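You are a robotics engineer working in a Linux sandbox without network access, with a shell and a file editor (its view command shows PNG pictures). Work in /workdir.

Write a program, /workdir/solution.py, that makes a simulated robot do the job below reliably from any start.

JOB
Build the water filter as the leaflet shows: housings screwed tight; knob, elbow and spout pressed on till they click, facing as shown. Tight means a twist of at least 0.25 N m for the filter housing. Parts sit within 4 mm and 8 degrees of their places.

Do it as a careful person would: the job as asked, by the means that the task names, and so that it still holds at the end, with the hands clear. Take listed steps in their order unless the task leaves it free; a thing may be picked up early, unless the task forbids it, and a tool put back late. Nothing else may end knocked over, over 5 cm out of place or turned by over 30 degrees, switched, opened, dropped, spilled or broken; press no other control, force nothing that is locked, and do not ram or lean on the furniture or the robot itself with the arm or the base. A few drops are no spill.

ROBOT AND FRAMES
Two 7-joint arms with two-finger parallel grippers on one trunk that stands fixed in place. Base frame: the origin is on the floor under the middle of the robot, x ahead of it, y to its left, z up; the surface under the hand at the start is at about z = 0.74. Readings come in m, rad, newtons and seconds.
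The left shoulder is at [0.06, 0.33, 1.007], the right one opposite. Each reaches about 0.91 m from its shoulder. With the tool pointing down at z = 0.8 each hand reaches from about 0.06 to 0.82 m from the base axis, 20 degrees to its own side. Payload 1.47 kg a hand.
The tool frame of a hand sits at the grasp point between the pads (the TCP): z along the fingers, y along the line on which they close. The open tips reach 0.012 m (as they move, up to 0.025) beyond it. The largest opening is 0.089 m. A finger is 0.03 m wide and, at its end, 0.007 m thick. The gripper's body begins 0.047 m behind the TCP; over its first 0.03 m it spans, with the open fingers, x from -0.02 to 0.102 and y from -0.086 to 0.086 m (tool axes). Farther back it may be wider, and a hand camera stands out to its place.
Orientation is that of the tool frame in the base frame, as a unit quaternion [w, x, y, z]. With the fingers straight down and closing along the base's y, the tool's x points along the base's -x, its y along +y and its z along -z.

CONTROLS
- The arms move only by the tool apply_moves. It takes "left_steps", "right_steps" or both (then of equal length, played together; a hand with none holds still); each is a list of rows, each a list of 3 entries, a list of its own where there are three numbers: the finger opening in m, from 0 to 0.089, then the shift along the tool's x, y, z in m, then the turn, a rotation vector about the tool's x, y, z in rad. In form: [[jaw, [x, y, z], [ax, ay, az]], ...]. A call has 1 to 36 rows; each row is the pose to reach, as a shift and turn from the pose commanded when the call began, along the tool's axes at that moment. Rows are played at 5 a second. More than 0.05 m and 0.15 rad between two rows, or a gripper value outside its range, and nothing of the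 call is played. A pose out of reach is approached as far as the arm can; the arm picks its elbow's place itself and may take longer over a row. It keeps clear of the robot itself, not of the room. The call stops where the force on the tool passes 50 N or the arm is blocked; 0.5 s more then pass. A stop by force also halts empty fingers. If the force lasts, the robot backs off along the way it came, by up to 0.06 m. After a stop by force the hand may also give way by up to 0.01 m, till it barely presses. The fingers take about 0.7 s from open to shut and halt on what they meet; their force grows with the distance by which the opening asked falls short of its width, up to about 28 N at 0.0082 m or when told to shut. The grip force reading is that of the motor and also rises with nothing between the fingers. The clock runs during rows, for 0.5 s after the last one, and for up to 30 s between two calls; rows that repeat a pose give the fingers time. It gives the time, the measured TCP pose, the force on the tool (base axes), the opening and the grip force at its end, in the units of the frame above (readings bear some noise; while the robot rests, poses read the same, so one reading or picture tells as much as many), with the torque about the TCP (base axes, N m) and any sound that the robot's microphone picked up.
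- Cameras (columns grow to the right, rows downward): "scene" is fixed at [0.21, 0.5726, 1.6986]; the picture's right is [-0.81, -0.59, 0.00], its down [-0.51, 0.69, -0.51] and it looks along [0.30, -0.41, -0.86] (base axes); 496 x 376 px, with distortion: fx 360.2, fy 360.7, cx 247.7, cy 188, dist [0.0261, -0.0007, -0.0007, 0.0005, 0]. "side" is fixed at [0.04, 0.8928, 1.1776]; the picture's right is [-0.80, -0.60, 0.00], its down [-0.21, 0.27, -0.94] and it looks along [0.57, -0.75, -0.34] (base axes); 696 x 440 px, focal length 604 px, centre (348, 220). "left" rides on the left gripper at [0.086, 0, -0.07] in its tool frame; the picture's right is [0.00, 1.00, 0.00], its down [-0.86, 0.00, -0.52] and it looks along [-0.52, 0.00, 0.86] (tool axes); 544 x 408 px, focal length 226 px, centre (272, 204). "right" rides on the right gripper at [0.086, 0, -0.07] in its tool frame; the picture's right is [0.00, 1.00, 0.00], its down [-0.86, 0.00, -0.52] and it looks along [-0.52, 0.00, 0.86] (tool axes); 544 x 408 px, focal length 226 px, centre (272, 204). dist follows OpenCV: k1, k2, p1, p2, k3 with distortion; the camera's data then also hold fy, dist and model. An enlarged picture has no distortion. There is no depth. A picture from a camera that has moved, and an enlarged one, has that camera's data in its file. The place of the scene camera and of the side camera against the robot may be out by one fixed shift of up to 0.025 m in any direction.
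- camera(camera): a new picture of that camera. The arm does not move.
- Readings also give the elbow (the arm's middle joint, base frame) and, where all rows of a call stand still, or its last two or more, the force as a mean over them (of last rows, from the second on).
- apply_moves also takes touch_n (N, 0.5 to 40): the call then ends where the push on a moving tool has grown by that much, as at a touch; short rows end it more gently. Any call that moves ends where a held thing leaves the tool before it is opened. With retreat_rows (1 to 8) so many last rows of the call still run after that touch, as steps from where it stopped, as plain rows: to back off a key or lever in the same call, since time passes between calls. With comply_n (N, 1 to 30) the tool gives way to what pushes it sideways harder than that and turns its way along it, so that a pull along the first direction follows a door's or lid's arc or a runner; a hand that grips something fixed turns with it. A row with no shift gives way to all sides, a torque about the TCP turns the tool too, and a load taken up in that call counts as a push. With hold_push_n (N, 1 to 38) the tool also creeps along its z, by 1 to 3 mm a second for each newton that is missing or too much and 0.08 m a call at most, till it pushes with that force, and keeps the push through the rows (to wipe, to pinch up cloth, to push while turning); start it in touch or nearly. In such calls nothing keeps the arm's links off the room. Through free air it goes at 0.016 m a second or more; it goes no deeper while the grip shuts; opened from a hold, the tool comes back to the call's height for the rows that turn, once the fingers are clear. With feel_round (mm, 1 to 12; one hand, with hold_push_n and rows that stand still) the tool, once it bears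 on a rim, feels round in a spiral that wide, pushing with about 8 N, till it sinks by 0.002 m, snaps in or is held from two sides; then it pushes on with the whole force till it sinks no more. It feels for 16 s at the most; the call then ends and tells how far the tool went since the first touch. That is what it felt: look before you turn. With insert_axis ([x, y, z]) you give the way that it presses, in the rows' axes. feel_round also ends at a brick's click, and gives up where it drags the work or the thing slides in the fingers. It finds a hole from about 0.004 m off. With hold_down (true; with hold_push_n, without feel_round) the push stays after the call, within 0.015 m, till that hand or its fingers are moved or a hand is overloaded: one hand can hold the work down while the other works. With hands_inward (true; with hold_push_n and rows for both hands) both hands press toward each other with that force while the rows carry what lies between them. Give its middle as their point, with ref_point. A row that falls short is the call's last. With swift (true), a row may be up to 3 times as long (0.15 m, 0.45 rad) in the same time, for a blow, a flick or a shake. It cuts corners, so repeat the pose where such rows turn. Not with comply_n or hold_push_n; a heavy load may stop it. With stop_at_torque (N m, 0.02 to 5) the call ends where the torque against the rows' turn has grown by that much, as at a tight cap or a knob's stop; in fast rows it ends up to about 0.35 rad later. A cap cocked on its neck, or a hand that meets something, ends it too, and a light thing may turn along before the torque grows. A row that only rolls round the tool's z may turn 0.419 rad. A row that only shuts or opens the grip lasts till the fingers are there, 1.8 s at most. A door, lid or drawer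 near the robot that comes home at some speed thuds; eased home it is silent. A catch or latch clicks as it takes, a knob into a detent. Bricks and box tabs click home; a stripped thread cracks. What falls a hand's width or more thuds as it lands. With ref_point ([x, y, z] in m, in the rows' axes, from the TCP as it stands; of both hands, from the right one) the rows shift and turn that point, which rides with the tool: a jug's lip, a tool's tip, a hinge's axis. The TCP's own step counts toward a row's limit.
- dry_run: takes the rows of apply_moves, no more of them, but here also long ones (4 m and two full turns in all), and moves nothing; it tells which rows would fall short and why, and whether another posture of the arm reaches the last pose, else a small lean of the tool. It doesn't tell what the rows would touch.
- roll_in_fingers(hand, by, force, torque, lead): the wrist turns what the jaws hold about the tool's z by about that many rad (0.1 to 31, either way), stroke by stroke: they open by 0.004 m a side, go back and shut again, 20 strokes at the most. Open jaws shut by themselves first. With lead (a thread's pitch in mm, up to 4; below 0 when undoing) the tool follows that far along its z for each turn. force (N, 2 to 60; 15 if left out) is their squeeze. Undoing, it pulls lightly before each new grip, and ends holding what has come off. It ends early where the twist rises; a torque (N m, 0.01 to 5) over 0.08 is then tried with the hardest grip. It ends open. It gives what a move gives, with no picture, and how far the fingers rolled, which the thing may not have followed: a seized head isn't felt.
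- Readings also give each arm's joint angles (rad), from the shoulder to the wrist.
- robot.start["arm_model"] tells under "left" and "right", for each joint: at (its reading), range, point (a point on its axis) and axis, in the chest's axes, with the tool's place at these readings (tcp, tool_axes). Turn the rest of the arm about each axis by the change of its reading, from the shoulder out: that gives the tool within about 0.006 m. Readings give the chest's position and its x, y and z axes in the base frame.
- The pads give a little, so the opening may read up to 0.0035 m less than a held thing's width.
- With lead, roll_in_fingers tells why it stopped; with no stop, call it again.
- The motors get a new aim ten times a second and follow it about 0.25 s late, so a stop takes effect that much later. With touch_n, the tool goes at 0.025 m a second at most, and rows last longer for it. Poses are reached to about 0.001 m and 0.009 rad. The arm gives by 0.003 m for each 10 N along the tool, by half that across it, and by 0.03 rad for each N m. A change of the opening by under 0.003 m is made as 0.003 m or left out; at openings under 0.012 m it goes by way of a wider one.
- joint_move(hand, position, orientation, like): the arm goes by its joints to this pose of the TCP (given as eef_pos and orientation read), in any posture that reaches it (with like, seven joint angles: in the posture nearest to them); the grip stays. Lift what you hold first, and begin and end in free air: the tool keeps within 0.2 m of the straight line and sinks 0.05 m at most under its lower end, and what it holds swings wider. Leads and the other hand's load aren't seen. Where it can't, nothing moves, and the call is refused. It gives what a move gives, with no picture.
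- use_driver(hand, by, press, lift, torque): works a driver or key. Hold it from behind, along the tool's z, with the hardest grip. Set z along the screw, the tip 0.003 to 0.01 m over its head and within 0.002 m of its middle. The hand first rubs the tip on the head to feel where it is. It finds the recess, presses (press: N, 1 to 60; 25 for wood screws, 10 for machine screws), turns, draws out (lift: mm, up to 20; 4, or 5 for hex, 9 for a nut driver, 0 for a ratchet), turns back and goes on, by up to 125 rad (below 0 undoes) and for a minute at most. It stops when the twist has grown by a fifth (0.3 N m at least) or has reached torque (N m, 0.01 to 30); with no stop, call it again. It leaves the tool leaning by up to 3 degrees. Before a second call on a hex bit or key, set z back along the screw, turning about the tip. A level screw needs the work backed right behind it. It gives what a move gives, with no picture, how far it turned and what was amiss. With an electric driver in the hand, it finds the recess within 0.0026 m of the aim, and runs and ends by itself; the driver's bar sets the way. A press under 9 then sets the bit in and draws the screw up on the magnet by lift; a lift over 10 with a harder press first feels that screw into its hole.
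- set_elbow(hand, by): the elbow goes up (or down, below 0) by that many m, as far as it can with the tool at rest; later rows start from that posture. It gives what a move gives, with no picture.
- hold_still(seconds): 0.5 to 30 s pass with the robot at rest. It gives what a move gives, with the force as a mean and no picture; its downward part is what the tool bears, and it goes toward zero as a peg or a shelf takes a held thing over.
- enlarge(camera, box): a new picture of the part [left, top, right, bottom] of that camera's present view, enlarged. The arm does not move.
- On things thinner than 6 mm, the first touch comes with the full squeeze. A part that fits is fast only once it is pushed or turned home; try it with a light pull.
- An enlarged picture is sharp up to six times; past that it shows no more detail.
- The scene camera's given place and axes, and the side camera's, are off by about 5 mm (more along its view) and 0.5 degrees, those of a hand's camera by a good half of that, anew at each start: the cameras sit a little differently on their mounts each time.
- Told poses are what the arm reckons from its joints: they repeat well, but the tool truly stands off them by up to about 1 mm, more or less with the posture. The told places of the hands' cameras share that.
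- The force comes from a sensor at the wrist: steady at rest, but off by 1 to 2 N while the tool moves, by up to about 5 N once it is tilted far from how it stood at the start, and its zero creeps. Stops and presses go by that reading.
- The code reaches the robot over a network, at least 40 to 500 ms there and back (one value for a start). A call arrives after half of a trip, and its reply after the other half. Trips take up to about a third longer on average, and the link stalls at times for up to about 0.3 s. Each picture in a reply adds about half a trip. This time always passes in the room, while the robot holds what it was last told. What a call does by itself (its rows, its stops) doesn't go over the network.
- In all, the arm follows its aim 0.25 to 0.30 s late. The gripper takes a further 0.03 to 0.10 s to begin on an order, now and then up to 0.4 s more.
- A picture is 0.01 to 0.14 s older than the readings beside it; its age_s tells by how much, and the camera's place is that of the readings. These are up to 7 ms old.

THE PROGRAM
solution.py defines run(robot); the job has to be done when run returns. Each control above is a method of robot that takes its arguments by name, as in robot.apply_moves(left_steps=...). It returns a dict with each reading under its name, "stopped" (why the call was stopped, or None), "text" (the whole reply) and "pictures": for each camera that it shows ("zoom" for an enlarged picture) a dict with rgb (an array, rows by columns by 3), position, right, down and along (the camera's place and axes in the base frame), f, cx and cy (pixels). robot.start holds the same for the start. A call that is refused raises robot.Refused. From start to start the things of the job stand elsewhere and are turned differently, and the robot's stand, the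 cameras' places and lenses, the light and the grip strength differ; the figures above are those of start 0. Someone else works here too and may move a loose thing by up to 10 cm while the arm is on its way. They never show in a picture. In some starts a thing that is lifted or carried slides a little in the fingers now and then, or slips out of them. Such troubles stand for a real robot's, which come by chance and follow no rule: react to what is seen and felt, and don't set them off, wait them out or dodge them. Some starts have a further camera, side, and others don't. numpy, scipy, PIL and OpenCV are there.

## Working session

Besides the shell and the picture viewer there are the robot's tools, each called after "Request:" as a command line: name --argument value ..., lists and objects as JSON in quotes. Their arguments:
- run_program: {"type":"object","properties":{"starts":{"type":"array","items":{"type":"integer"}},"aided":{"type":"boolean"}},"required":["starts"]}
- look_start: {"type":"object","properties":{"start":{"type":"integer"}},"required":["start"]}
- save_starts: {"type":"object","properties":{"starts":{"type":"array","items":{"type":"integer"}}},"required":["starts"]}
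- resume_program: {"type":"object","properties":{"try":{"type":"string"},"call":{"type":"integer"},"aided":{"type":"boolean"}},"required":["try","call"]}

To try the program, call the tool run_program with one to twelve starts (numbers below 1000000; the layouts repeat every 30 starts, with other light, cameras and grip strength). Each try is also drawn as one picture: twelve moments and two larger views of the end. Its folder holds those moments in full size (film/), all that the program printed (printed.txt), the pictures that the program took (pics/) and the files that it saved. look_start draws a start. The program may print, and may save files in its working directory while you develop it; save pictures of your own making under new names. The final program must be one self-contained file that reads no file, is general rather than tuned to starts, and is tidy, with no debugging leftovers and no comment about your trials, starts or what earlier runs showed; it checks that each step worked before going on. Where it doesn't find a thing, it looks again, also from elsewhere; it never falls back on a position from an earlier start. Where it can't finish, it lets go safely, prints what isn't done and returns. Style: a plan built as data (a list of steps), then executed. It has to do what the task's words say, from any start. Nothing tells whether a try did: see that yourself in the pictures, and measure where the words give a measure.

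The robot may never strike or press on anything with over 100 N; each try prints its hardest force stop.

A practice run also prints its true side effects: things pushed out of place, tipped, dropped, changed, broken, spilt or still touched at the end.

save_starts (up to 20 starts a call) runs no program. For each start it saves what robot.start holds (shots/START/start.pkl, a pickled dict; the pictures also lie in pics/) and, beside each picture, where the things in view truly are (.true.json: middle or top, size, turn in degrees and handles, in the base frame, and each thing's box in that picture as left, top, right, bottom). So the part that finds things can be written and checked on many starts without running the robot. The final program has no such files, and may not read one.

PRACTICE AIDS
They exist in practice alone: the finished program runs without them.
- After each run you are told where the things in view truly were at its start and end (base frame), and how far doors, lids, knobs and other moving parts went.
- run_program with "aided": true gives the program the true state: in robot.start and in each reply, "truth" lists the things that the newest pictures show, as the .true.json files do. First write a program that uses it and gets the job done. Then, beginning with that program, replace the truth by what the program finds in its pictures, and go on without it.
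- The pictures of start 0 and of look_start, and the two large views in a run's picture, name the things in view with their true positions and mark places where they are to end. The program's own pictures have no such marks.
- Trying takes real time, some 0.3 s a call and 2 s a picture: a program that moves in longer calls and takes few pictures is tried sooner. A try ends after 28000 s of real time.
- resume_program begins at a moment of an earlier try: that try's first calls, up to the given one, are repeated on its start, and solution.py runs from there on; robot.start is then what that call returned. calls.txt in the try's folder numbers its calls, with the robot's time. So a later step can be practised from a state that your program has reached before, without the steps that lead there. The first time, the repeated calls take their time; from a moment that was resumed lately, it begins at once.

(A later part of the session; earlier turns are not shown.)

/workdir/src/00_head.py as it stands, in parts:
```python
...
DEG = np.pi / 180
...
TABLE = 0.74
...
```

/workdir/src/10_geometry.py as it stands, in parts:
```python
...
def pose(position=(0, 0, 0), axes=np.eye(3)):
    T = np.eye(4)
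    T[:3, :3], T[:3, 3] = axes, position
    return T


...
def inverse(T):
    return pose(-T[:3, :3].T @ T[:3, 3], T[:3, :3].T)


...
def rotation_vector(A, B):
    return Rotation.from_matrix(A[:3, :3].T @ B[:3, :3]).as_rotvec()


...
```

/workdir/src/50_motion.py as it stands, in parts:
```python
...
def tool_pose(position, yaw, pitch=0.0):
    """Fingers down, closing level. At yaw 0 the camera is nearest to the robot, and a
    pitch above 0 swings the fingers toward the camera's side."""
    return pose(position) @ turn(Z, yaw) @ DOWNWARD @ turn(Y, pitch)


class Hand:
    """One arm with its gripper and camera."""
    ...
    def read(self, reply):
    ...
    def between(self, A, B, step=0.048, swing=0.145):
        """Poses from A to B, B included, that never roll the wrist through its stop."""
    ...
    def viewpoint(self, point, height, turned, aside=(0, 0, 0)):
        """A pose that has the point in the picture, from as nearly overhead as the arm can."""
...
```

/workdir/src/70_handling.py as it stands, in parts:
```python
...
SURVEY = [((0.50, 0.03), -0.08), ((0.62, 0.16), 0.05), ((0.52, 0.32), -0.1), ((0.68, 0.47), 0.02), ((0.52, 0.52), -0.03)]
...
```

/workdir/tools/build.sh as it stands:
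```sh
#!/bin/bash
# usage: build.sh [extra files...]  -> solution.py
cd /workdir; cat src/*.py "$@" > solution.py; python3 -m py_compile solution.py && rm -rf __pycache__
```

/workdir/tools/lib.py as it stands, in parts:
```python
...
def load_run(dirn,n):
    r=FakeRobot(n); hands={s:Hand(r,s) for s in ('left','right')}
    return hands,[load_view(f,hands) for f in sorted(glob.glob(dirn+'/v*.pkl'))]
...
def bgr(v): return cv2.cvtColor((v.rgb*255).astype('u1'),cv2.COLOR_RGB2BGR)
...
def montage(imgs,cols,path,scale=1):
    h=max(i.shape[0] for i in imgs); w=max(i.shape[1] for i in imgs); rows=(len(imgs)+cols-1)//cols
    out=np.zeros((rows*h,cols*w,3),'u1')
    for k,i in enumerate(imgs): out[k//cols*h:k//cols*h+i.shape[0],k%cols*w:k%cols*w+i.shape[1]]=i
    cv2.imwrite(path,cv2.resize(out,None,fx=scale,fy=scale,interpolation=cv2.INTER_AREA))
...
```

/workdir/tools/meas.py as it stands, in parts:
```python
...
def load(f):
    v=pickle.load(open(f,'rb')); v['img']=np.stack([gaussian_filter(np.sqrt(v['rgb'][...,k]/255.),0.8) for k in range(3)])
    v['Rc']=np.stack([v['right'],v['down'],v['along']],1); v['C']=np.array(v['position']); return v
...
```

```bash
cd /workdir/runs; cut -c1-200 013_start6/log.txt | sed -n '36,100p'; echo; cut -c1-200 013_start5/log.txt | sed -n '36,100p'
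```

```text
[46 86s]   . l [0.6606 0.3214 0.8372] w69.9 F [ 0.1 -0.4  0. ] J7 -1.43/-1.86
[47 86s] sight v19 drip cup score 0.74 moved [-0.4 -2.5  0. ] [0. 0. 0.]
[48 87s]   . l [0.6585 0.3183 0.8372] w69.9 F [-0.4  0.1 -0.2] J7 -1.42/-1.86
[49 90s]   . l [0.6603 0.3178 0.7677] w69.9 F [-0.4  0.   0. ] J7 -1.42/-1.88
[50 91s]   . l [0.6588 0.3181 0.7677] w69.9 F [-0.3  0.  -0.1] J7 -1.41/-1.88
[51 92s]   . l [0.6608 0.3188 0.7677] w69.9 F [-0.4  0.   0. ] J7 -1.41/-1.87
[52 93s]   . l [0.6591 0.3187 0.7675] w69.9 F [-0.5 -0.2 -0.3] J7 -1.41/-1.87
[53 93s]   . l [0.6603 0.318  0.7688] w69.9 F [-0.6 -0.1 -0.1] J7 -1.41/-1.87
[54 95s]   . l [0.6598 0.3182 0.7681] w54.4 F [-0.2 -0.1  0. ] J7 -1.42/-1.88
[55 96s]   . l [0.6599 0.3189 0.8032] w54.4 F [-0.3  0.2 -0.4] J7 -1.42/-1.87
[56 100s]   . l [ 0.5494 -0.0966  0.8728] w54.4 F [-0.3 -0.1 -0.1] J7 1.00/0.41 left hand out of reach, approached as far as the arm can: row 14 (row 14: joint 1 at its end (1 is at the shoulder); sho
[57 101s]   . l [ 0.5493 -0.0965  0.8727] w54.4 F [-0.3 -0.4 -0.2] J7 1.00/0.40
[58 101s] held v20 drip cup support 0.74 moved [-2.8  0.1  0. ] [ 0.2 -0.5  0. ]
[58 101s] sight v20 base score 0.39 moved [0.2 0.  0. ] [0. 0. 0.]
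[59 102s]   . l [ 0.5488 -0.0977  0.8722] w54.4 F [-0.6 -0.4 -0.1] J7 1.01/0.41 left hand out of reach, approached as far as the arm can: row 1 (row 1: joint 1 at its end (1 is at the shoulder); short
[60 102s]   . l [ 0.5488 -0.0974  0.8718] w54.4 F [-0.5 -0.4 -0.2] J7 1.01/0.41 left hand out of reach, approached as far as the arm can: row 1 (row 1: joint 1 at its end (1 is at the shoulder); short
[61 103s]   . l [ 0.5484 -0.098   0.8708] w54.4 F [-0.5 -0.3 -0.2] J7 1.02/0.42 left hand out of reach, approached as far as the arm can: row 1 (row 1: joint 1 at its end (1 is at the shoulder); short
[62 104s]   . l [ 0.5479 -0.099   0.8695] w54.4 F [-0.6 -0.2 -0.4] J7 1.02/0.42 left hand out of reach, approached as far as the arm can: row 1 (row 1: joint 1 at its end (1 is at the shoulder); short
[63 105s]   . l [ 0.5489 -0.0988  0.8689] w54.4 F [-0.6 -0.5 -0.4] J7 1.03/0.43 left hand out of reach, approached as far as the arm can: row 2 (row 2: joint 1 at its end (1 is at the shoulder); short
[64 106s]   . l [ 0.5485 -0.099   0.8677] w54.4 F [-0.6 -0.1 -0.3] J7 1.04/0.43 left hand out of reach, approached as far as the arm can: row 1 (row 1: joint 1 at its end (1 is at the shoulder); short
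[64 106s] touch at [0.0199 0.0806 0.0669]
[65 107s]   . l [ 0.5485 -0.099   0.8677] w64.4 F [-0.5 -0.2  0. ] J7 1.04/0.43
[66 108s]   . l [ 0.5494 -0.0971  0.8789] w64.4 F [-0.6 -0.3 -0.1] J7 1.04/0.44 left hand out of reach, approached as far as the arm can: row 1 (row 1: joint 1 at its end (1 is at the shoulder); short
[67 108s] truth [('drip cup', [0.553, -0.099, 0.792], 24, -117.0)] model [ 0.5487 -0.0991  0.8491]
[67 108s] TAKE drip grate l c0.0 g0.0 w56 p0 [yaw59 lean0>yaw147 lean1] [0.4148 0.253  0.7475]
[68 109s]   . l [ 0.5502 -0.0966  0.8889] w69.6 F [-0.5 -0.1  0. ] J7 1.03/0.43 left hand out of reach, approached as far as the arm can: row 1 (row 1: joint 1 at its end (1 is at the shoulder); short
[69 109s] sight v22 drip grate score 0.71 moved [ 0.2 -0.4  0. ] [0. 0. 0.]
[70 113s]   . l [0.4141 0.2521 0.8888] w69.6 F [-0.4 -0.3  0.1] J7 -0.93/-1.88
[71 118s]   . l [0.415  0.2528 0.7669] w69.6 F [-0.5 -0.2  0.1] J7 -0.94/-1.88
[72 119s]   . l [0.4149 0.2524 0.7684] w69.6 F [-0.3 -0.3  0.1] J7 -0.93/-1.87
[73 120s]   . l [0.4152 0.2528 0.7674] w69.6 F [-0.4 -0.4 -0.1] J7 -0.94/-1.88
[74 120s]   . l [0.4152 0.2525 0.7675] w69.6 F [-0.2 -0.4 -0.2] J7 -0.95/-1.89
[75 121s]   . l [0.4152 0.2526 0.7675] w69.6 F [-0.4  0.  -0.1] J7 -0.94/-1.88
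[76 123s]   . l [0.4152 0.2526 0.7676] w54.0 F [-0.4  0.  -0.1] J7 -0.94/-1.88
[77 124s]   . l [0.415  0.2525 0.8027] w54.0 F [-0.4 -0.2 -0.5] J7 -0.93/-1.88
[78 129s]   . l [ 0.5502 -0.0998  0.9208] w54.0 F [-0.6 -0.5 -0.5] J7 -0.09/0.16
[79 130s]   . l [ 0.5502 -0.0998  0.9206] w54.0 F [-0.4 -0.2 -0.3] J7 -0.09/0.16
[80 130s] held v23 drip grate support 0.95 moved [ 0.5  0.1 -0. ] [-0.1 -0.2  0. ]
[80 130s] sight v23 drip cup score 0.08 moved [0. 0. 0.] [ 0. -0. -0.]
[81 131s]   . l [ 0.5486 -0.0995  0.8893] w54.0 F [-0.3  0.3 -0.6] J7 -0.11/0.16
[82 132s]   . l [ 0.5488 -0.099   0.8899] w54.0 F [-0.2 -0.4 -0.4] J7 -0.11/0.16
[83 133s]   . l [ 0.5503 -0.0994  0.8899] w54.0 F [-0.5 -0.2 -0.4] J7 -0.11/0.16
[84 134s]   . l [ 0.5487 -0.0988  0.8896] w54.0 F [-0.2 -0.1 -0.5] J7 -0.11/0.16
[85 137s]   . l [ 0.5485 -0.0994  0.8616] w54.0 F [-0.3 -0.3 -0.5] J7 -0.12/0.16
[85 137s] touch at [-0.0006 -0.     -0.0201]
[86 138s]   . l [ 0.5484 -0.0995  0.8616] w65.1 F [-0.3 -0.2  0.1] J7 -0.12/0.16
[87 140s]   . l [ 0.5491 -0.0996  0.9312] w65.1 F [-0.5 -0.2  0.1] J7 -0.08/0.16
[88 140s] truth [('drip grate', [0.542, -0.099, 0.803], 4, -167.0)] model [ 0.5486 -0.0993  0.8415]
[88 140s] TAKE spout r c0.2 g0.0 w9 p-10 [yaw169 lean9>yaw179 lean10] [ 0.6131 -0.3581  0.831 ]
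[89 144s]   . l [0.3287 0.5202 1.0499] w65.1 F [-0.2 -0.3  0. ] J7 -1.06/-1.84
[90 147s]   . r [ 0.6514 -0.3634  0.9585] w34.0 F [-0.2 -0.2 -0.4] J7 0.36/0.12
[91 147s] sight v25 spout score 0.64 moved [0.2 0.7 0. ] [0.  0.  0.6]
[92 148s]   . r [ 0.65   -0.3642  0.9585] w34.0 F [-0.8 -0.1 -0.1] J7 0.35/0.11
[93 151s]   . r [ 0.6505 -0.3641  0.8888] w34.0 F [-0.5  0.2  0.6] J7 0.39/0.11
[94 152s]   . r [ 0.6505 -0.3641  0.8885] w34.0 F [-0.3  0.3  0.4] J7 0.38/0.10
[95 153s]   . r [ 0.6505 -0.3645  0.8893] w34.0 F [-0.7  0.1 -0.1] J7 0.38/0.11
[96 154s]   . r [ 0.6499 -0.363   0.8891] w34.0 F [-0.8  0.  -0.1] J7 0.37/0.10
[97 154s]   . r [ 0.6509 -0.3649  0.8883] w34.0 F [-0.6 -0.1 -0.1] J7 0.37/0.11
[98 155s]   . r [ 0.6508 -0.3651  0.8881] w9.6 F [-0.8 -0.1  0. ] J7 0.37/0.11
[99 157s]   . r [ 0.6505 -0.3644  0.924 ] w9.6 F [-0.2  0.  -1.2] J7 0.37/0.11
[100 158s]   . r [ 0.6041 -0.1808  0.9516] w9.6 F [-0.4 -0.7 -0.6] J7 0.53/0.28
[101 159s]   . r [ 0.6042 -0.1797  0.9516] w9.6 F [-0.1 -0.5 -0.5] J7 0.53/0.27
[102 159s] held v26 spout support 0.85 moved [-2.8 -0.  -1.1] [-0.   3.2 -0. ]
[102 159s] sight v26 base score 0.50 moved [ 0.2 -0.6  0. ] [0. 0. 0.]
[103 160s]   . r [ 0.6106 -0.1806  0.9265] w9.6 F [-0.2  0.2 -0.4] J7 0.53/0.27

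[46 93s]   . l [0.3304 0.518  1.0514] w56.1 F [ 0.3  0.6 -0.2] J7 -1.22/-1.83
[47 97s]   . r [ 0.4191 -0.3318  0.8419] w52.8 F [-0.1  0.3  0. ] J7 0.68/0.67
[48 97s] sight v19 inlet elbow score 0.80 moved [ 0.2 -0.9  0. ] [ 0.5 -0.1 -0. ]
[49 99s]   . r [ 0.4184 -0.3331  0.8415] w52.8 F [-0.1  0.  -0.3] J7 0.67/0.66
[50 102s]   . r [ 0.4199 -0.3331  0.7719] w52.8 F [-0.1 -0.1 -0.3] J7 0.74/0.60
[51 103s]   . r [ 0.4198 -0.3332  0.7721] w52.8 F [-0.1 -0.1 -0.3] J7 0.74/0.60
[52 104s]   . r [ 0.4187 -0.3331  0.7708] w52.8 F [-0.1 -0.1 -0.2] J7 0.74/0.60
[53 105s]   . r [ 0.4197 -0.3331  0.7724] w52.8 F [-0.2  0.2 -0.3] J7 0.74/0.61
[54 106s]   . r [ 0.4189 -0.3338  0.7718] w52.8 F [ 0.1 -0.2 -0.2] J7 0.75/0.61
[55 107s]   . r [ 0.419  -0.3334  0.7721] w39.2 F [ 0.1 -0.1 -0.2] J7 0.75/0.61
[56 109s]   . r [ 0.4189 -0.3331  0.8066] w39.2 F [ 0.   0.  -0.5] J7 0.71/0.63
[57 113s]   . r [0.4787 0.1117 0.8421] w39.2 F [ 0.4  0.1 -0.5] J7 2.02/1.34 right hand out of reach, approached as far as the arm can: row 12 (row 12: joint 1 at its end (1 is at the shoulder); short
[58 114s]   . r [0.4789 0.1116 0.842 ] w39.2 F [ 0.3  0.  -0.4] J7 2.02/1.34
[59 114s] held v20 inlet elbow support 0.83 moved [-1.1  0.1  0. ] [-0.3  0.6 -0.2]
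[59 114s] sight v20 base score 0.44 moved [ 0.6 -0.   0. ] [0. 0. 0.]
[60 115s]   . r [0.479  0.1125 0.8406] w39.2 F [ 0.4 -0.2 -0.3] J7 2.01/1.34 right hand out of reach, approached as far as the arm can: row 1 (row 1: joint 1 at its end (1 is at the shoulder); short b
[61 117s]   . r [0.4792 0.1125 0.8407] w39.2 F [ 0.2  0.  -0.1] J7 1.99/1.34 right hand out of reach, approached as far as the arm can: row 1 (row 1: joint 1 at its end (1 is at the shoulder); short b
[62 118s]   . r [0.4792 0.1126 0.841 ] w39.2 F [ 0.2 -0.2 -0.2] J7 1.99/1.34 right hand out of reach, approached as far as the arm can: row 1 (row 1: joint 1 at its end (1 is at the shoulder); short b
[63 118s]   . r [0.4792 0.1126 0.8409] w39.2 F [ 0.1  0.  -0.3] J7 1.99/1.34 right hand out of reach, approached as far as the arm can: row 1 (row 1: joint 1 at its end (1 is at the shoulder); short b
[64 120s]   . r [0.4806 0.1124 0.8415] w39.2 F [ 0.1  0.  -0.3] J7 1.98/1.34 right hand out of reach, approached as far as the arm can: row 2 (row 2: joint 1 at its end (1 is at the shoulder); short b
[65 120s]   . r [0.4803 0.1124 0.8411] w39.2 F [ 0.1  0.  -0.4] J7 1.98/1.34 right hand out of reach, approached as far as the arm can: row 1 (row 1: joint 1 at its end (1 is at the shoulder); short b
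[65 120s] touch at [-0.0156 -0.1162  0.0312]
[66 122s]   . r [0.4803 0.1125 0.8412] w48.0 F [ 0.1 -0.1 -0.3] J7 1.98/1.34
[67 123s]   . r [0.4797 0.1121 0.9107] w48.0 F [ 0.3  0.  -0.4] J7 1.94/1.25
[68 123s] truth [('inlet elbow', [0.526, 0.093, 0.78], 90, 55.0)] model [0.4998 0.1111 0.8243]
[68 123s] TAKE inlet elbow l c1.5 g0.0 w40 p-10 [yaw11 lean11>yaw-170 lean10] [0.4998 0.1111 0.8243]
[69 128s]   . r [ 0.3279 -0.5194  1.0498] w48.0 F [0.  0.2 0. ] J7 -0.49/-1.83
[70 131s]   . l [0.5068 0.1096 0.9164] w52.8 F [-0.1 -0.4 -0.5] J7 -2.71/-2.48
[71 131s] sight v22 inlet elbow score 0.07 moved [0. 0. 0.] [ 0. -0.  0.]
```

View /workdir/runs/013_start6/film.png

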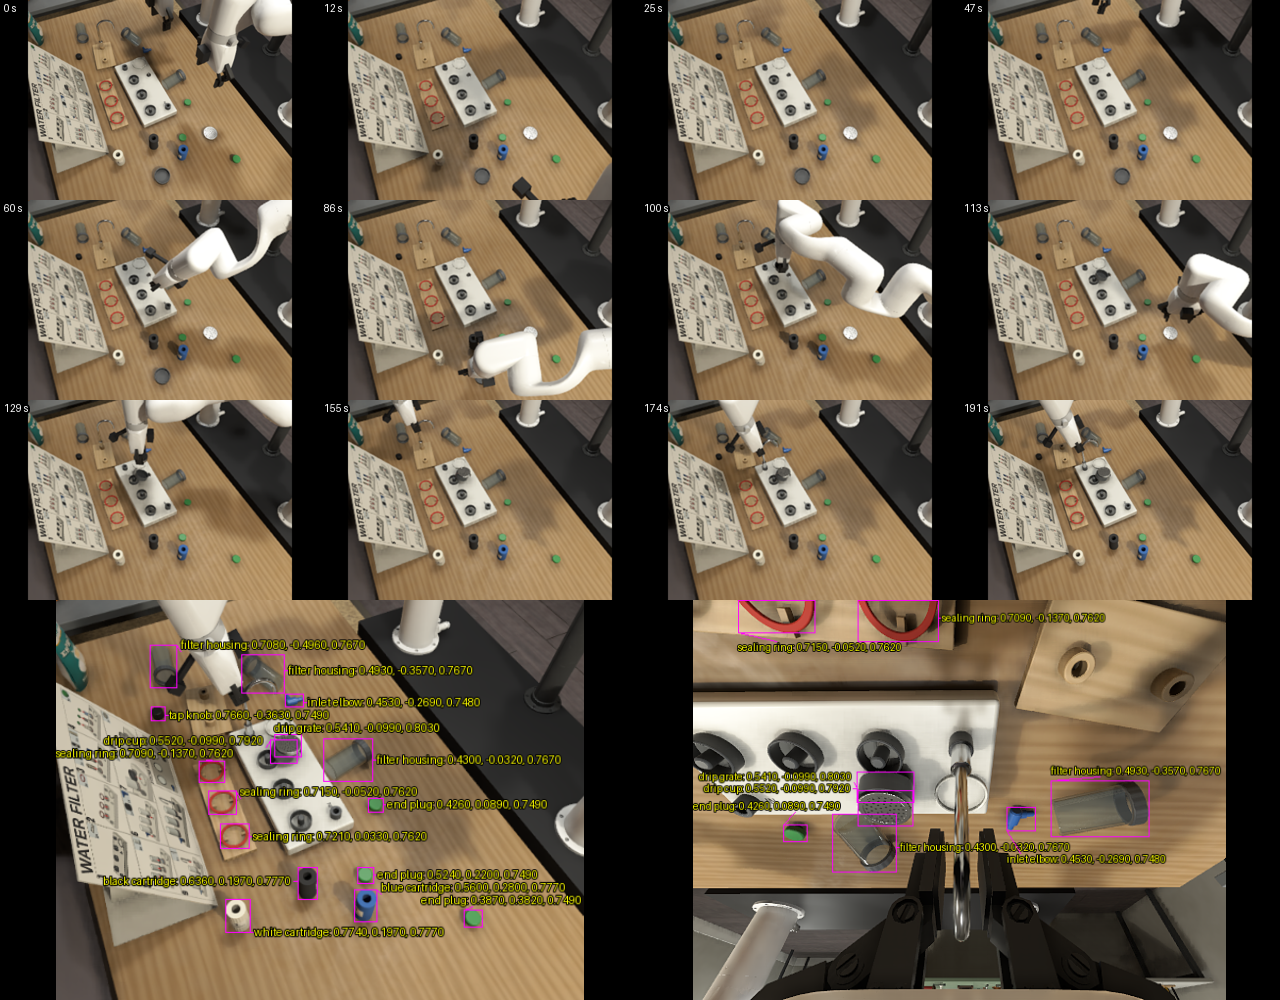

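```bash
cd /workdir
python - <<'E'
import pickle,numpy as np
np.set_printoptions(precision=4,suppress=True,linewidth=200)
s=pickle.load(open('shots/0/start.pkl','rb'))
for side in ('left','right'):
    m=s['arm_model'][side]
    for k,v in m.items(): print(side,k,np.array(v).tolist())
print(list(s))
for n in range(20):
    s=pickle.load(open(f'shots/{n}/start.pkl','rb')); print(n,s['chest position'],s['left_joint angles'],s['right_joint angles'])
E
grep -h "out of reach" runs/013_start6/calls.txt | head -3; head -c 1500 runs/013_start6/calls.txt
```

```text
left at [0.63111, -0.45989, -0.28693, 2.215, -0.12846, 1.37096, -2.74558]
left range [[-3.05433, 3.05433], [-2.02458, 2.05949], [-3.05433, 3.05433], [-0.05236, 3.15905], [-3.05433, 3.05433], [-1.65806, 3.10669], [-3.05433, 3.05433]]
left point [[0.06, 0.33, 0.0], [0.06, 0.33, 0.0], [-0.045, 0.4067, 0.2625], [0.0002, 0.3921, 0.2849], [0.3275, 0.2652, 0.2926], [0.3275, 0.2652, 0.2926], [0.3977, 0.2357, 0.1956]]
left axis [[0.0, 0.0, -1.0], [0.59, 0.8074, 0.0], [0.3584, -0.2619, -0.8961], [0.3611, 0.924, -0.1256], [-0.9036, 0.38, 0.1976], [0.3876, 0.9218, 0.0], [-0.0008, 0.0003, 1.0]]
left slides [False, False, False, False, False, False, False]
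left tcp [0.3978, 0.2357, 0.0458]
left tool_axes [[-1.0, 0.002, -0.0008], [0.002, 1.0, -0.0003], [0.0008, -0.0003, -1.0]]
right at [1.39993, -0.56479, -0.81455, 2.11045, -0.40317, 1.45107, -2.42095]
right range [[-3.05433, 3.05433], [-2.02458, 2.05949], [-3.05433, 3.05433], [-0.05236, 3.15905], [-3.05433, 3.05433], [-1.65806, 3.10669], [-3.05433, 3.05433]]
right point [[0.06, -0.33, 0.0], [0.06, -0.33, 0.0], [0.0333, -0.4845, 0.2475], [0.0761, -0.461, 0.2668], [0.3582, -0.254, 0.2968], [0.3582, -0.254, 0.2968], [0.4153, -0.2038, 0.1998]]
right axis [[0.0, 0.0, 1.0], [-0.9854, 0.1701, 0.0], [-0.091, -0.5274, 0.8447], [-0.5717, 0.7223, 0.3893], [0.7463, 0.6549, -0.119], [-0.6596, 0.7517, -0.0002], [0.0005, 0.0001, -1.0]]
right slides [False, False, False, False, False, False, False]
right tcp [0.4154, -0.2038, 0.05]
right tool_axes [[-1.0, 0.0004, -0.0005], [0.0004, 1.0, 0.0001], [0.0005, 0.0001, -1.0]]
['stopped', 'text', 'time', 'left_eef_pos', 'left_orientation', 'left_wrist_force', 'left_wrist_torque', 'left_grip_width', 'left_gripper_force', 'left_joint angles', 'left_elbow', 'right_eef_pos', 'right_orientation', 'right_wrist_force', 'right_wrist_torque', 'right_grip_width', 'right_gripper_force', 'right_joint angles', 'right_elbow', 'chest position', 'chest axes', 'pictures', 'arm_model']
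0 [0.0001, -0.0002, 1.007] [0.632, -0.461, -0.286, 2.215, -0.129, 1.372, -2.745] [1.4, -0.565, -0.815, 2.11, -0.403, 1.45, -2.421]
1 [0.0001, -0.0002, 1.0068] [0.691, -0.211, -0.234, 2.142, -0.052, 1.206, -2.66] [1.445, -0.403, -0.901, 2.175, -0.33, 1.241, -2.445]
2 [0.0002, 0.0001, 1.007] [1.773, -0.463, -1.492, 1.927, -0.482, 1.285, -2.707] [0.508, -0.094, 0.016, 1.899, 0.002, 1.337, -2.618]
3 [0.0001, 0.0002, 1.007] [0.695, -0.185, -0.225, 2.142, -0.044, 1.18, -2.653] [1.431, -0.457, -0.876, 2.162, -0.358, 1.3, -2.433]
4 [0.0, -0.0001, 1.0071] [1.121, -0.506, -0.442, 2.091, -0.209, 1.517, -2.402] [-0.887, 0.536, 1.262, 1.606, -0.518, 1.384, -2.707]
5 [0.0002, -0.0, 1.007] [1.115, -0.421, -0.611, 2.053, -0.239, 1.445, -2.566] [0.932, -0.166, -0.421, 2.042, -0.072, 1.255, -2.602]
6 [-0.0001, 0.0, 1.0069] [0.693, -0.264, -0.25, 2.068, -0.066, 1.328, -2.674] [1.452, -0.368, -0.902, 2.157, -0.304, 1.234, -2.456]
7 [-0.0001, -0.0001, 1.007] [1.583, -0.503, -1.171, 2.108, -0.483, 1.276, -2.531] [-0.588, 0.387, 0.897, 1.616, -0.312, 1.288, -2.78]
8 [-0.0001, 0.0, 1.0068] [0.621, -0.162, -0.311, 2.142, -0.054, 1.155, -2.805] [1.405, -0.531, -0.855, 2.189, -0.403, 1.339, -2.421]
9 [-0.0, -0.0001, 1.007] [0.611, -0.487, -0.279, 2.164, -0.131, 1.449, -2.763] [1.457, -0.318, -0.916, 2.164, -0.271, 1.187, -2.471]
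10 [-0.0, 0.0001, 1.0069] [0.684, -0.253, -0.248, 2.168, -0.065, 1.22, -2.677] [1.405, -0.557, -0.817, 2.098, -0.398, 1.454, -2.424]
11 [0.0001, 0.0001, 1.0069] [1.466, -0.59, -1.086, 2.164, -0.534, 1.318, -2.532] [0.864, -0.291, -0.199, 1.965, -0.058, 1.463, -2.463]
12 [0.0001, 0.0001, 1.0069] [0.428, 0.049, 0.195, 1.845, -0.01, 1.248, -2.515] [-1.133, -0.681, 0.881, 2.192, 0.511, 1.442, 2.695]
13 [-0.0, 0.0, 1.0069] [0.639, -0.431, -0.281, 2.18, -0.117, 1.379, -2.737] [0.819, -0.157, -0.309, 1.983, -0.047, 1.309, -2.613]
14 [0.0001, 0.0002, 1.0069] [1.326, -0.579, -1.009, 2.215, -0.503, 1.299, -2.594] [1.084, -0.197, -0.572, 2.105, -0.113, 1.206, -2.581]
15 [0.0001, 0.0001, 1.007] [1.278, -0.895, -0.916, 2.25, -0.67, 1.552, -2.531] [0.478, -0.056, 0.072, 1.876, 0.003, 1.323, -2.594]
16 [0.0001, -0.0, 1.007] [1.335, -0.377, -0.813, 2.18, -0.286, 1.241, -2.489] [0.567, -0.108, -0.054, 2.005, -0.007, 1.244, -2.627]
17 [-0.0001, -0.0, 1.007] [1.473, -0.668, -0.819, 2.059, -0.471, 1.576, -2.368] [1.07, -0.208, -0.541, 1.962, -0.108, 1.36, -2.58]
18 [0.0001, 0.0, 1.0069] [1.363, -0.326, -0.972, 2.091, -0.283, 1.25, -2.635] [0.241, -0.045, 0.028, 2.026, 0.002, 1.161, -2.871]
19 [0.0001, -0.0001, 1.007] [1.264, -0.442, -0.716, 2.037, -0.286, 1.452, -2.508] [1.141, -0.454, -0.674, 2.224, -0.288, 1.292, -2.539]
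1 3.6 s apply_moves
2 5.7 s apply_moves
3 5.8 s enlarge
4 7.6 s apply_moves
5 7.7 s enlarge
6 9.7 s apply_moves
7 9.8 s enlarge
8 11.9 s apply_moves
9 12.0 s enlarge
10 14.4 s apply_moves
11 14.4 s enlarge
12 16.7 s apply_moves
13 19.7 s apply_moves
14 19.7 s enlarge
15 22.3 s apply_moves
16 22.5 s enlarge
17 25.3 s apply_moves
18 25.4 s enlarge
19 27.5 s apply_moves
20 27.6 s enlarge
21 29.9 s apply_moves
22 30.0 s enlarge
23 35.5 s apply_moves
24 36.2 s apply_moves
25 36.3 s enlarge
26 39.7 s apply_moves
27 40.5 s apply_moves
28 40.5 s enlarge
29 43.9 s apply_moves
30 44.7 s apply_moves
31 44.7 s enlarge
32 47.0 s apply_moves
33 47.0 s enlarge
34 50.3 s apply_moves
35 54.5 s apply_moves
36 55.2 s apply_moves
37 55.3 s enlarge
38 58.8 s apply_moves
39 59.5 s apply_moves
40 59.6 s enlarge
41 62.8 s apply_moves
42 63.6 s apply_moves
43 63.6 s enlarge
44 66.0 s apply_moves
45 66.1 s enlarge
46 85.9 s apply_moves
47 85.9 s enlarge
48 86.9 s apply_moves
49 90.3 s apply_moves
50 91.0 s apply_moves
51 91.8 s apply_moves
52 92.6 s apply_moves
53 93.4 s apply_moves
54 94.8 s apply_moves
55 96.0 s apply_moves
56 99.8 s apply_moves
57 100.6 s apply_moves
58 100.7 s enlarge
59 101.7 s apply_moves
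60 102.5 s apply_moves
61 103.3 s apply_moves
62 104.1 s apply_moves
63 105.1 s apply_moves
64 105.8 s apply_moves
65 106.8 s apply_moves
66 107.6 s apply_moves
67 107.6 s enlarge
68 109.2 s apply_moves
69 109.2 s enlarge
70 112.8 s apply_moves
71 118.2 s apply_moves
72 119.0 s apply_moves
73 1
```

```bash
cd /workdir; cat > exp/e10.py <<'E'


import os
np.set_printoptions(precision=2, suppress=True, linewidth=200)
def run(robot):
    print(os.getcwd()); f=open('log.txt','w')
    def log(*a): print(*a,file=f,flush=True)
    hands=[Hand(robot,'left'),Hand(robot,'right')]
    for h in hands: h.aim=h.pose.copy()
    def send(h,poses,**o):
        rows=[[0.05,(inverse(h.aim)@T)[:3,3].tolist(),rotation_vector(h.aim,T).tolist()] for T in poses]
        r=h.read(robot.apply_moves(**{h.side+'_steps':rows},**o)); h.aim=poses[-1]
        if 'out of reach' in r['text']: log([l for l in r['text'].split('\n') if 'out of reach' in l]); h.aim=h.pose.copy()
        return r
    def go(h,T,n=0,step=0.045):
        P=h.between(h.pose,T,step,0.13)
        while P:
            r=send(h,P[:20]); P=P[20:]
        e=[(h.pose[:3,3]-T[:3,3])*1000]
        for k in range(n): r=send(h,[T]); e.append((h.pose[:3,3]-T[:3,3])*1000)
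        log(h.side[0],T[:3,3],'q',np.array(r[h.side+'_joint angles']),'elb',np.array(r[h.side+'_elbow']),' '.join(str(x.round(1)) for x in e),(rotation_vector(T,h.pose)*1000).round(0))
        return r
    def quat(T):
        x,y,z,w=Rotation.from_matrix(T[:3,:3]).as_quat(); return [w,x,y,z]
    def tour(h,n):
        s=h.sign
        for (x,y),a in SURVEY[1::2]: go(h,h.viewpoint(np.array([x,y*s,TABLE]),0.41,90*DEG,a*X))
        for x,y,yaw in [(0.7,0.3,150),(0.53,-0.2,120),(0.33,0.3,180),(0.3,0.0,120),(0.8,0.4,180),(0.6,-0.1,150)]:
            go(h,tool_pose((x,y*s,0.97),yaw*DEG*s),n//2); go(h,tool_pose((x,y*s,0.92),yaw*DEG*s),n,0.02)
        return go(h,tool_pose((0.33, 0.52 * s, 1.05), 110 * DEG * s))
    go(hands[1],tool_pose((0.33, -0.52, 1.05), -110 * DEG))
    for h in hands:
        r=tour(h,4 if h.side=='left' else 0)
        T=tool_pose((0.5,0.5*h.sign,1.05),150*DEG*h.sign); r=go(h,T); q=r[h.side+'_joint angles']
        try:
            r=h.read(robot.joint_move(hand=h.side,position=T[:3,3].tolist(),orientation=quat(T),like=[-0.8,0.5,0.6,1.6,-0.3,1.3,q[6]])); log(r['text']); h.aim=T
        except robot.Refused as e: log('refused',e)
        tour(h,0)
E
tools/build.sh exp/e10.py
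```

```text
(no output)
```

Request:
run_program --starts '[6,12]'

```text
start 6: the program crashed; ended at 52 s after 37 calls; force stops 0; side effects: none; picture: runs/014_start6/film.png
truly, at the start (base frame, m): sealing ring middle [0.721, 0.033, 0.762], turned -94.0 degrees; white cartridge middle [0.774, 0.197, 0.777], turned 152.0 degrees; end plug middle [0.387, 0.382, 0.749], turned -176.0 degrees; sealing ring middle [0.715, -0.052, 0.762], turned -94.0 degrees; black cartridge middle [0.636, 0.197, 0.777], turned -84.0 degrees; end plug middle [0.426, 0.089, 0.749], turned -163.0 degrees; sealing ring middle [0.709, -0.137, 0.762], turned -94.0 degrees; blue cartridge middle [0.56, 0.28, 0.777], turned 83.0 degrees; end plug middle [0.524, 0.22, 0.749], turned -64.0 degrees; drip cup middle [0.66, 0.317, 0.75], turned 152.0 degrees; drip grate middle [0.416, 0.252, 0.747], turned 106.0 degrees; filter housing middle [0.708, -0.496, 0.767], turned -98.0 degrees; filter housing middle [0.43, -0.032, 0.767], turned 10.0 degrees; filter housing middle [0.493, -0.357, 0.767], turned 110.0 degrees; tap knob middle [0.766, -0.363, 0.749], turned 14.0 degrees; inlet elbow middle [0.453, -0.269, 0.748], turned 85.0 degrees
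truly, at the end (base frame, m): sealing ring middle [0.721, 0.033, 0.762], turned -94.0 degrees; white cartridge middle [0.774, 0.197, 0.777], turned 152.0 degrees; end plug middle [0.387, 0.382, 0.749], turned -176.0 degrees; sealing ring middle [0.715, -0.052, 0.762], turned -94.0 degrees; black cartridge middle [0.636, 0.197, 0.777], turned -84.0 degrees; end plug middle [0.426, 0.089, 0.749], turned -163.0 degrees; sealing ring middle [0.709, -0.137, 0.762], turned -94.0 degrees; blue cartridge middle [0.56, 0.28, 0.777], turned 83.0 degrees; end plug middle [0.524, 0.22, 0.749], turned -64.0 degrees; drip cup middle [0.66, 0.317, 0.75], turned 152.0 degrees; drip grate middle [0.416, 0.252, 0.747], turned 106.0 degrees; filter housing middle [0.708, -0.496, 0.767], turned -98.0 degrees; filter housing middle [0.43, -0.032, 0.767], turned 10.0 degrees; filter housing middle [0.493, -0.357, 0.767], turned 110.0 degrees; tap knob middle [0.766, -0.363, 0.749], turned 14.0 degrees; inlet elbow middle [0.453, -0.269, 0.748], turned 85.0 degrees
/workdir/runs/014_start6
Traceback (most recent call last):
  File "solution.py", line 1335, in run
    r=tour(h,4 if h.side=='left' else 0)
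  File "solution.py", line 1331, in tour
    go(h,tool_pose((x,y*s,0.97),yaw*DEG*s),n//2); go(h,tool_pose((x,y*s,0.92),yaw*DEG*s),n,0.02)
    ~~^^^^^^^^^^^^^^^^^^^^^^^^^^^^^^^^^^^^^^^^^^
  File "solution.py", line 1322, in go
    for k in range(n): r=send(h,[T]); e.append((h.pose[:3,3]-T[:3,3])*1000)
                         ~~~~^^^^^^^
  File "solution.py", line 1314, in send
    r=h.read(robot.apply_moves(**{h.side+'_steps':rows},**o)); h.aim=poses[-1]
             ~~~~~~~~~~~~~~~~~^^^^^^^^^^^^^^^^^^^^^^^^^^^^^^
Refused: row 1 steps farther than a row can; nothing moved

start 12: the program crashed; ended at 59 s after 38 calls; force stops 0; side effects: none; picture: runs/014_start12/film.png
truly, at the start (base frame, m): sealing ring middle [0.698, 0.032, 0.762], turned -86.0 degrees; white cartridge middle [0.367, -0.017, 0.777], turned 119.0 degrees; end plug middle [0.843, 0.154, 0.749], turned -108.0 degrees; sealing ring middle [0.703, -0.052, 0.762], turned -86.0 degrees; black cartridge middle [0.374, 0.394, 0.777], turned -13.0 degrees; end plug middle [0.524, 0.388, 0.749], turned -144.0 degrees; sealing ring middle [0.709, -0.137, 0.762], turned -86.0 degrees; blue cartridge middle [0.345, 0.132, 0.777], turned 2.0 degrees; end plug middle [0.548, 0.313, 0.749], turned 169.0 degrees; drip cup middle [0.537, 0.173, 0.75], turned 57.0 degrees; drip grate middle [0.643, 0.278, 0.747], turned 34.0 degrees; filter housing middle [0.388, -0.201, 0.767], turned -168.0 degrees; filter housing middle [0.683, -0.571, 0.767], turned -169.0 degrees; filter housing middle [0.448, -0.313, 0.767], turned 158.0 degrees; tap knob middle [0.491, -0.491, 0.749], turned -13.0 degrees; inlet elbow middle [0.702, -0.457, 0.748], turned 96.0 degrees
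truly, at the end (base frame, m): sealing ring middle [0.698, 0.032, 0.762], turned -86.0 degrees; white cartridge middle [0.367, -0.017, 0.777], turned 119.0 degrees; end plug middle [0.843, 0.154, 0.749], turned -108.0 degrees; sealing ring middle [0.703, -0.052, 0.762], turned -86.0 degrees; black cartridge middle [0.374, 0.394, 0.777], turned -13.0 degrees; end plug middle [0.524, 0.388, 0.749], turned -144.0 degrees; sealing ring middle [0.709, -0.137, 0.762], turned -86.0 degrees; blue cartridge middle [0.345, 0.132, 0.777], turned 2.0 degrees; end plug middle [0.548, 0.313, 0.749], turned 169.0 degrees; drip cup middle [0.537, 0.173, 0.75], turned 57.0 degrees; drip grate middle [0.643, 0.278, 0.747], turned 34.0 degrees; filter housing middle [0.388, -0.201, 0.767], turned -168.0 degrees; filter housing middle [0.683, -0.571, 0.767], turned -169.0 degrees; filter housing middle [0.448, -0.313, 0.767], turned 158.0 degrees; tap knob middle [0.491, -0.491, 0.749], turned -13.0 degrees; inlet elbow middle [0.702, -0.457, 0.748], turned 96.0 degrees
/workdir/runs/014_start12
Traceback (most recent call last):
  File "solution.py", line 1335, in run
    r=tour(h,4 if h.side=='left' else 0)
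  File "solution.py", line 1331, in tour
    go(h,tool_pose((x,y*s,0.97),yaw*DEG*s),n//2); go(h,tool_pose((x,y*s,0.92),yaw*DEG*s),n,0.02)
    ~~^^^^^^^^^^^^^^^^^^^^^^^^^^^^^^^^^^^^^^^^^^
  File "solution.py", line 1322, in go
    for k in range(n): r=send(h,[T]); e.append((h.pose[:3,3]-T[:3,3])*1000)
                         ~~~~^^^^^^^
  File "solution.py", line 1314, in send
    r=h.read(robot.apply_moves(**{h.side+'_steps':rows},**o)); h.aim=poses[-1]
             ~~~~~~~~~~~~~~~~~^^^^^^^^^^^^^^^^^^^^^^^^^^^^^^
Refused: row 1 steps farther than a row can; nothing moved
```

```bash
cd /workdir; cat runs/014_start6/log.txt runs/014_start12/log.txt | cut -c1-420
```

```text
r [ 0.33 -0.52  1.05] q [ 0.45 -0.79 -0.74  2.25 -0.5   1.53 -1.33] elb [-0.09 -0.44  1.24] [-0.9 -0.6 -0.1] [-2.  3. -1.]
l [0.64 0.22 1.05] q [ 0.28  0.57 -0.43  1.09  0.61  1.7  -1.94] elb [0.26 0.3  1.23] [ 0.4  0.7 -0.4] [ 3.  1. -1.]
l [0.65 0.52 1.05] q [-0.14  0.64 -0.56  1.    0.69  1.67 -1.95] elb [0.27 0.39 1.21] [ 0.2  0.7 -0.3] [-1.  2.  1.]
l [0.7  0.3  0.97] q [ 0.5   0.74 -0.77  1.14  0.5   1.44 -0.72] elb [0.28 0.25 1.2 ] [ 0.1 -0.7  0.4] [-0.2 -0.2  0.3] [-0.2 -0.2  0.3] [-2. -1.  0.]
l [0.7  0.3  0.92] q [ 0.54  0.78 -0.78  1.26  0.53  1.31 -0.75] elb [0.28 0.24 1.19] [-0.1  0.6  0.1] [-0.2  0.5  0.2] [-0.2  0.4  0.2] [-0.2  0.5  0.2] [-0.2  0.5  0.2] [-2. -1.  0.]
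['left hand out of reach, approached as far as the arm can: row 12 (row 12: the arm is stretched; short by 0.034 m and 0.017 rad)']
['left hand out of reach, approached as far as the arm can: row 1 (row 1: the arm is stretched; short by 0.032 m and 0.017 rad)']
['left hand out of reach, approached as far as the arm can: row 1 (row 1: the arm is stretched; short by 0.031 m and 0.017 rad)']
l [ 0.53 -0.2   0.97] q [ 0.89  1.1  -0.45  0.37  0.41  1.7  -0.29] elb [0.26 0.12 1.1 ] [ 9.5 32.1 -3.2] [ 9.1 31.1 -3.6] [ 7.1 29.8 -4. ] [  1.   2. -21.]
['left hand out of reach, approached as far as the arm can: row 3 (row 3: the arm is stretched; short by 0.018 m and 0.0 rad)']
l [ 0.53 -0.2   0.92] q [ 0.9   1.15 -0.25  0.41  0.23  1.59 -0.25] elb [0.25 0.11 1.08] [ 1.3 10.9 16.3] [-0.9  1.5 -0.9] [-1.1  1.4 -1.1] [-1.1  1.4 -1.1] [-1.1  1.4 -1.1] [1. 6. 2.]
l [0.33 0.3  0.97] q [ 0.63 -0.79 -0.43  2.63 -0.31  1.26  0.42] elb [-0.07  0.45  1.25] [ 2.1 -0.7 -0.9] [ 1.3 -0.2 -1.4] [ 1.4 -0.2 -1.4] [-4.  0. -2.]
l [0.33 0.3  0.92] q [ 0.61 -0.73 -0.47  2.75 -0.35  1.1   0.41] elb [-0.06  0.44  1.26] [ 1.5  0.  -1.7] [ 1.3  0.  -1.5] [ 1.3  0.  -1.5] [ 1.3  0.  -1.5] [ 1.3  0.  -1.5] [-4.  0. -2.]
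l [0.3  0.   0.97] q [ 1.23 -0.21 -0.27  2.25 -0.06  1.09 -0.06] elb [0.07 0.35 1.3 ] [ 0.5 -0.3 -1.2] [ 0.5  0.2 -1.4] [ 0.6  0.2 -1.3] [-2.  4.  0.]
l [0.3  0.   0.92] q [ 1.22 -0.15 -0.27  2.35 -0.05  0.94 -0.07] elb [0.08 0.33 1.3 ] [ 1.   0.3 -1.6] [ 0.8  0.3 -1.4] [ 0.8  0.3 -1.3] [ 0.8  0.3 -1.3] [ 0.8  0.3 -1.3] [-2.  4.  0.]
['left hand out of reach, approached as far as the arm can: row 14 (row 14: the arm is stretched; short by 0.021 m and 0.017 rad)']
r [ 0.33 -0.52  1.05] q [-0.28 -0.53 -0.26  2.28 -0.13  1.38 -1.71] elb [-0.05 -0.31  1.29] [-0.5  0.5 -0.6] [-1.  4. -4.]
l [0.64 0.22 1.05] q [ 0.06  0.53 -0.06  1.11  0.43  1.64 -1.85] elb [0.25 0.32 1.23] [-0.5  0.8  0. ] [3. 4. 1.]
l [0.65 0.52 1.05] q [-0.33  0.58 -0.2   1.03  0.48  1.6  -1.87] elb [0.25 0.41 1.22] [-1.2 -0.4  0.5] [ 2.  3. -4.]
l [0.7  0.3  0.97] q [ 0.28  0.65 -0.38  1.17  0.23  1.37 -0.59] elb [0.27 0.29 1.21] [-0.4  1.5 -0.1] [-0.4  0.4 -0.2] [-0.4  0.6 -0.2] [ 4. -1. -2.]
l [0.7  0.3  0.92] q [ 0.29  0.66 -0.36  1.28  0.23  1.24 -0.6 ] elb [0.27 0.28 1.21] [-0.2 -0.3  0.1] [-0.2  0.   0.3] [-0.2  0.   0.3] [-0.2  0.   0.3] [-0.2  0.   0.3] [ 2. -1. -2.]
['left hand out of reach, approached as far as the arm can: row 12 (row 12: the arm is stretched; short by 0.034 m and 0.017 rad)']
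['left hand out of reach, approached as far as the arm can: row 1 (row 1: the arm is stretched; short by 0.032 m and 0.017 rad)']
['left hand out of reach, approached as far as the arm can: row 1 (row 1: the arm is stretched; short by 0.029 m and 0.017 rad)']
l [ 0.53 -0.2   0.97] q [ 0.82  1.05 -0.05  0.44  0.04  1.65 -0.23] elb [0.25 0.13 1.11] [ 9.3 32.6 -3.3] [ 7.6 30.4 -3.6] [ 6.9 29.1 -4. ] [  5.   1. -19.]
['left hand out of reach, approached as far as the arm can: row 3 (row 3: the arm is stretched; short by 0.018 m and 0.0 rad)']
l [ 0.53 -0.2   0.92] q [ 0.85  1.16 -0.03  0.37  0.04  1.6  -0.21] elb [0.25 0.11 1.08] [ 0.7 10.6 15.1] [-1.   1.7 -0.8] [-1.   1.5 -0.4] [-1.   1.6 -0.5] [-1.   1.5 -0.4] [-3.  6.  0.]
l [0.33 0.3  0.97] q [ 0.35 -0.73 -0.2   2.64 -0.14  1.23  0.25] elb [-0.09  0.39  1.26] [-0.8  0.2 -0.3] [-0.4 -0.3 -0.1] [-0.4 -0.3 -0.2] [-4.  2. -2.]
l [0.33 0.3  0.92] q [ 0.34 -0.69 -0.22  2.76 -0.15  1.06  0.25] elb [-0.07  0.39  1.27] [-0.6 -0.3 -0.4] [-0.7 -0.4 -0.1] [-0.6 -0.4 -0.1] [-0.6 -0.4 -0.1] [-0.6 -0.4 -0.1] [-4.  2. -2.]
l [0.3  0.   0.97] q [ 0.87 -0.2   0.07  2.25  0.02  1.1  -0.12] elb [0.05 0.33 1.31] [ 0.  -0.5  0.3] [ 0.2 -0.2  0.5] [ 0.2 -0.2  0.5] [1. 2. 0.]
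l [0.3  0.   0.92] q [ 0.86 -0.15  0.08  2.34  0.02  0.95 -0.12] elb [0.06 0.32 1.31] [ 0.1 -0.5  0.5] [ 0.1 -0.4  0.4] [ 0.1 -0.5  0.5] [ 0.1 -0.4  0.4] [ 0.1 -0.4  0.4] [1. 2. 0.]
['left hand out of reach, approached as far as the arm can: row 14 (row 14: the arm is stretched; short by 0.019 m and 0.017 rad)']
```

```bash
cd /workdir
cut -c1-150 runs/013_start6/log.txt | grep -A1 -E 'press|snap' | grep -E 'press|snap' | tail -9; python - <<'E'
exec(open('tools/lib.py').read())
hands,views=load_run('runs/013_start0',0)
ims=[bgr(v) for v in views[18:22]]
print([i.shape for i in ims])
montage(ims,2,'pics/a.png',0.9)
E
```

```text
[113 174s] press [  0.5421   0.4454 -12.1637] [-7.6 -4.3 23.7]
[114 176s] press [  2.0421   0.1454 -16.1637] [-1.3 -0.4  0.9]
[115 177s] press [  2.0421   0.1454 -16.1637] [-1.8 -0.9  4. ]
[116 178s] press [  2.0421   0.1454 -16.1637] [-3.2 -1.6  7.5]
[117 180s] press [  2.0421   0.1454 -16.1637] [-5.8 -2.8 14.4]
[118 181s] press [  2.1421   0.1454 -16.1637] [-9.4 -5.2 24.7]
[119 183s] press [  3.6421   0.3454 -21.3637] [-7.4 -4.9 29.8]
[120 186s] press [  5.6421   0.2454 -37.3637] [ 0.  -3.  19.9]
[121 187s] press [  5.8421   0.2454 -45.1637] [-0.7 -2.8 20.1]
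[(408, 544, 3), (408, 544, 3), (408, 544, 3), (408, 544, 3)]
```

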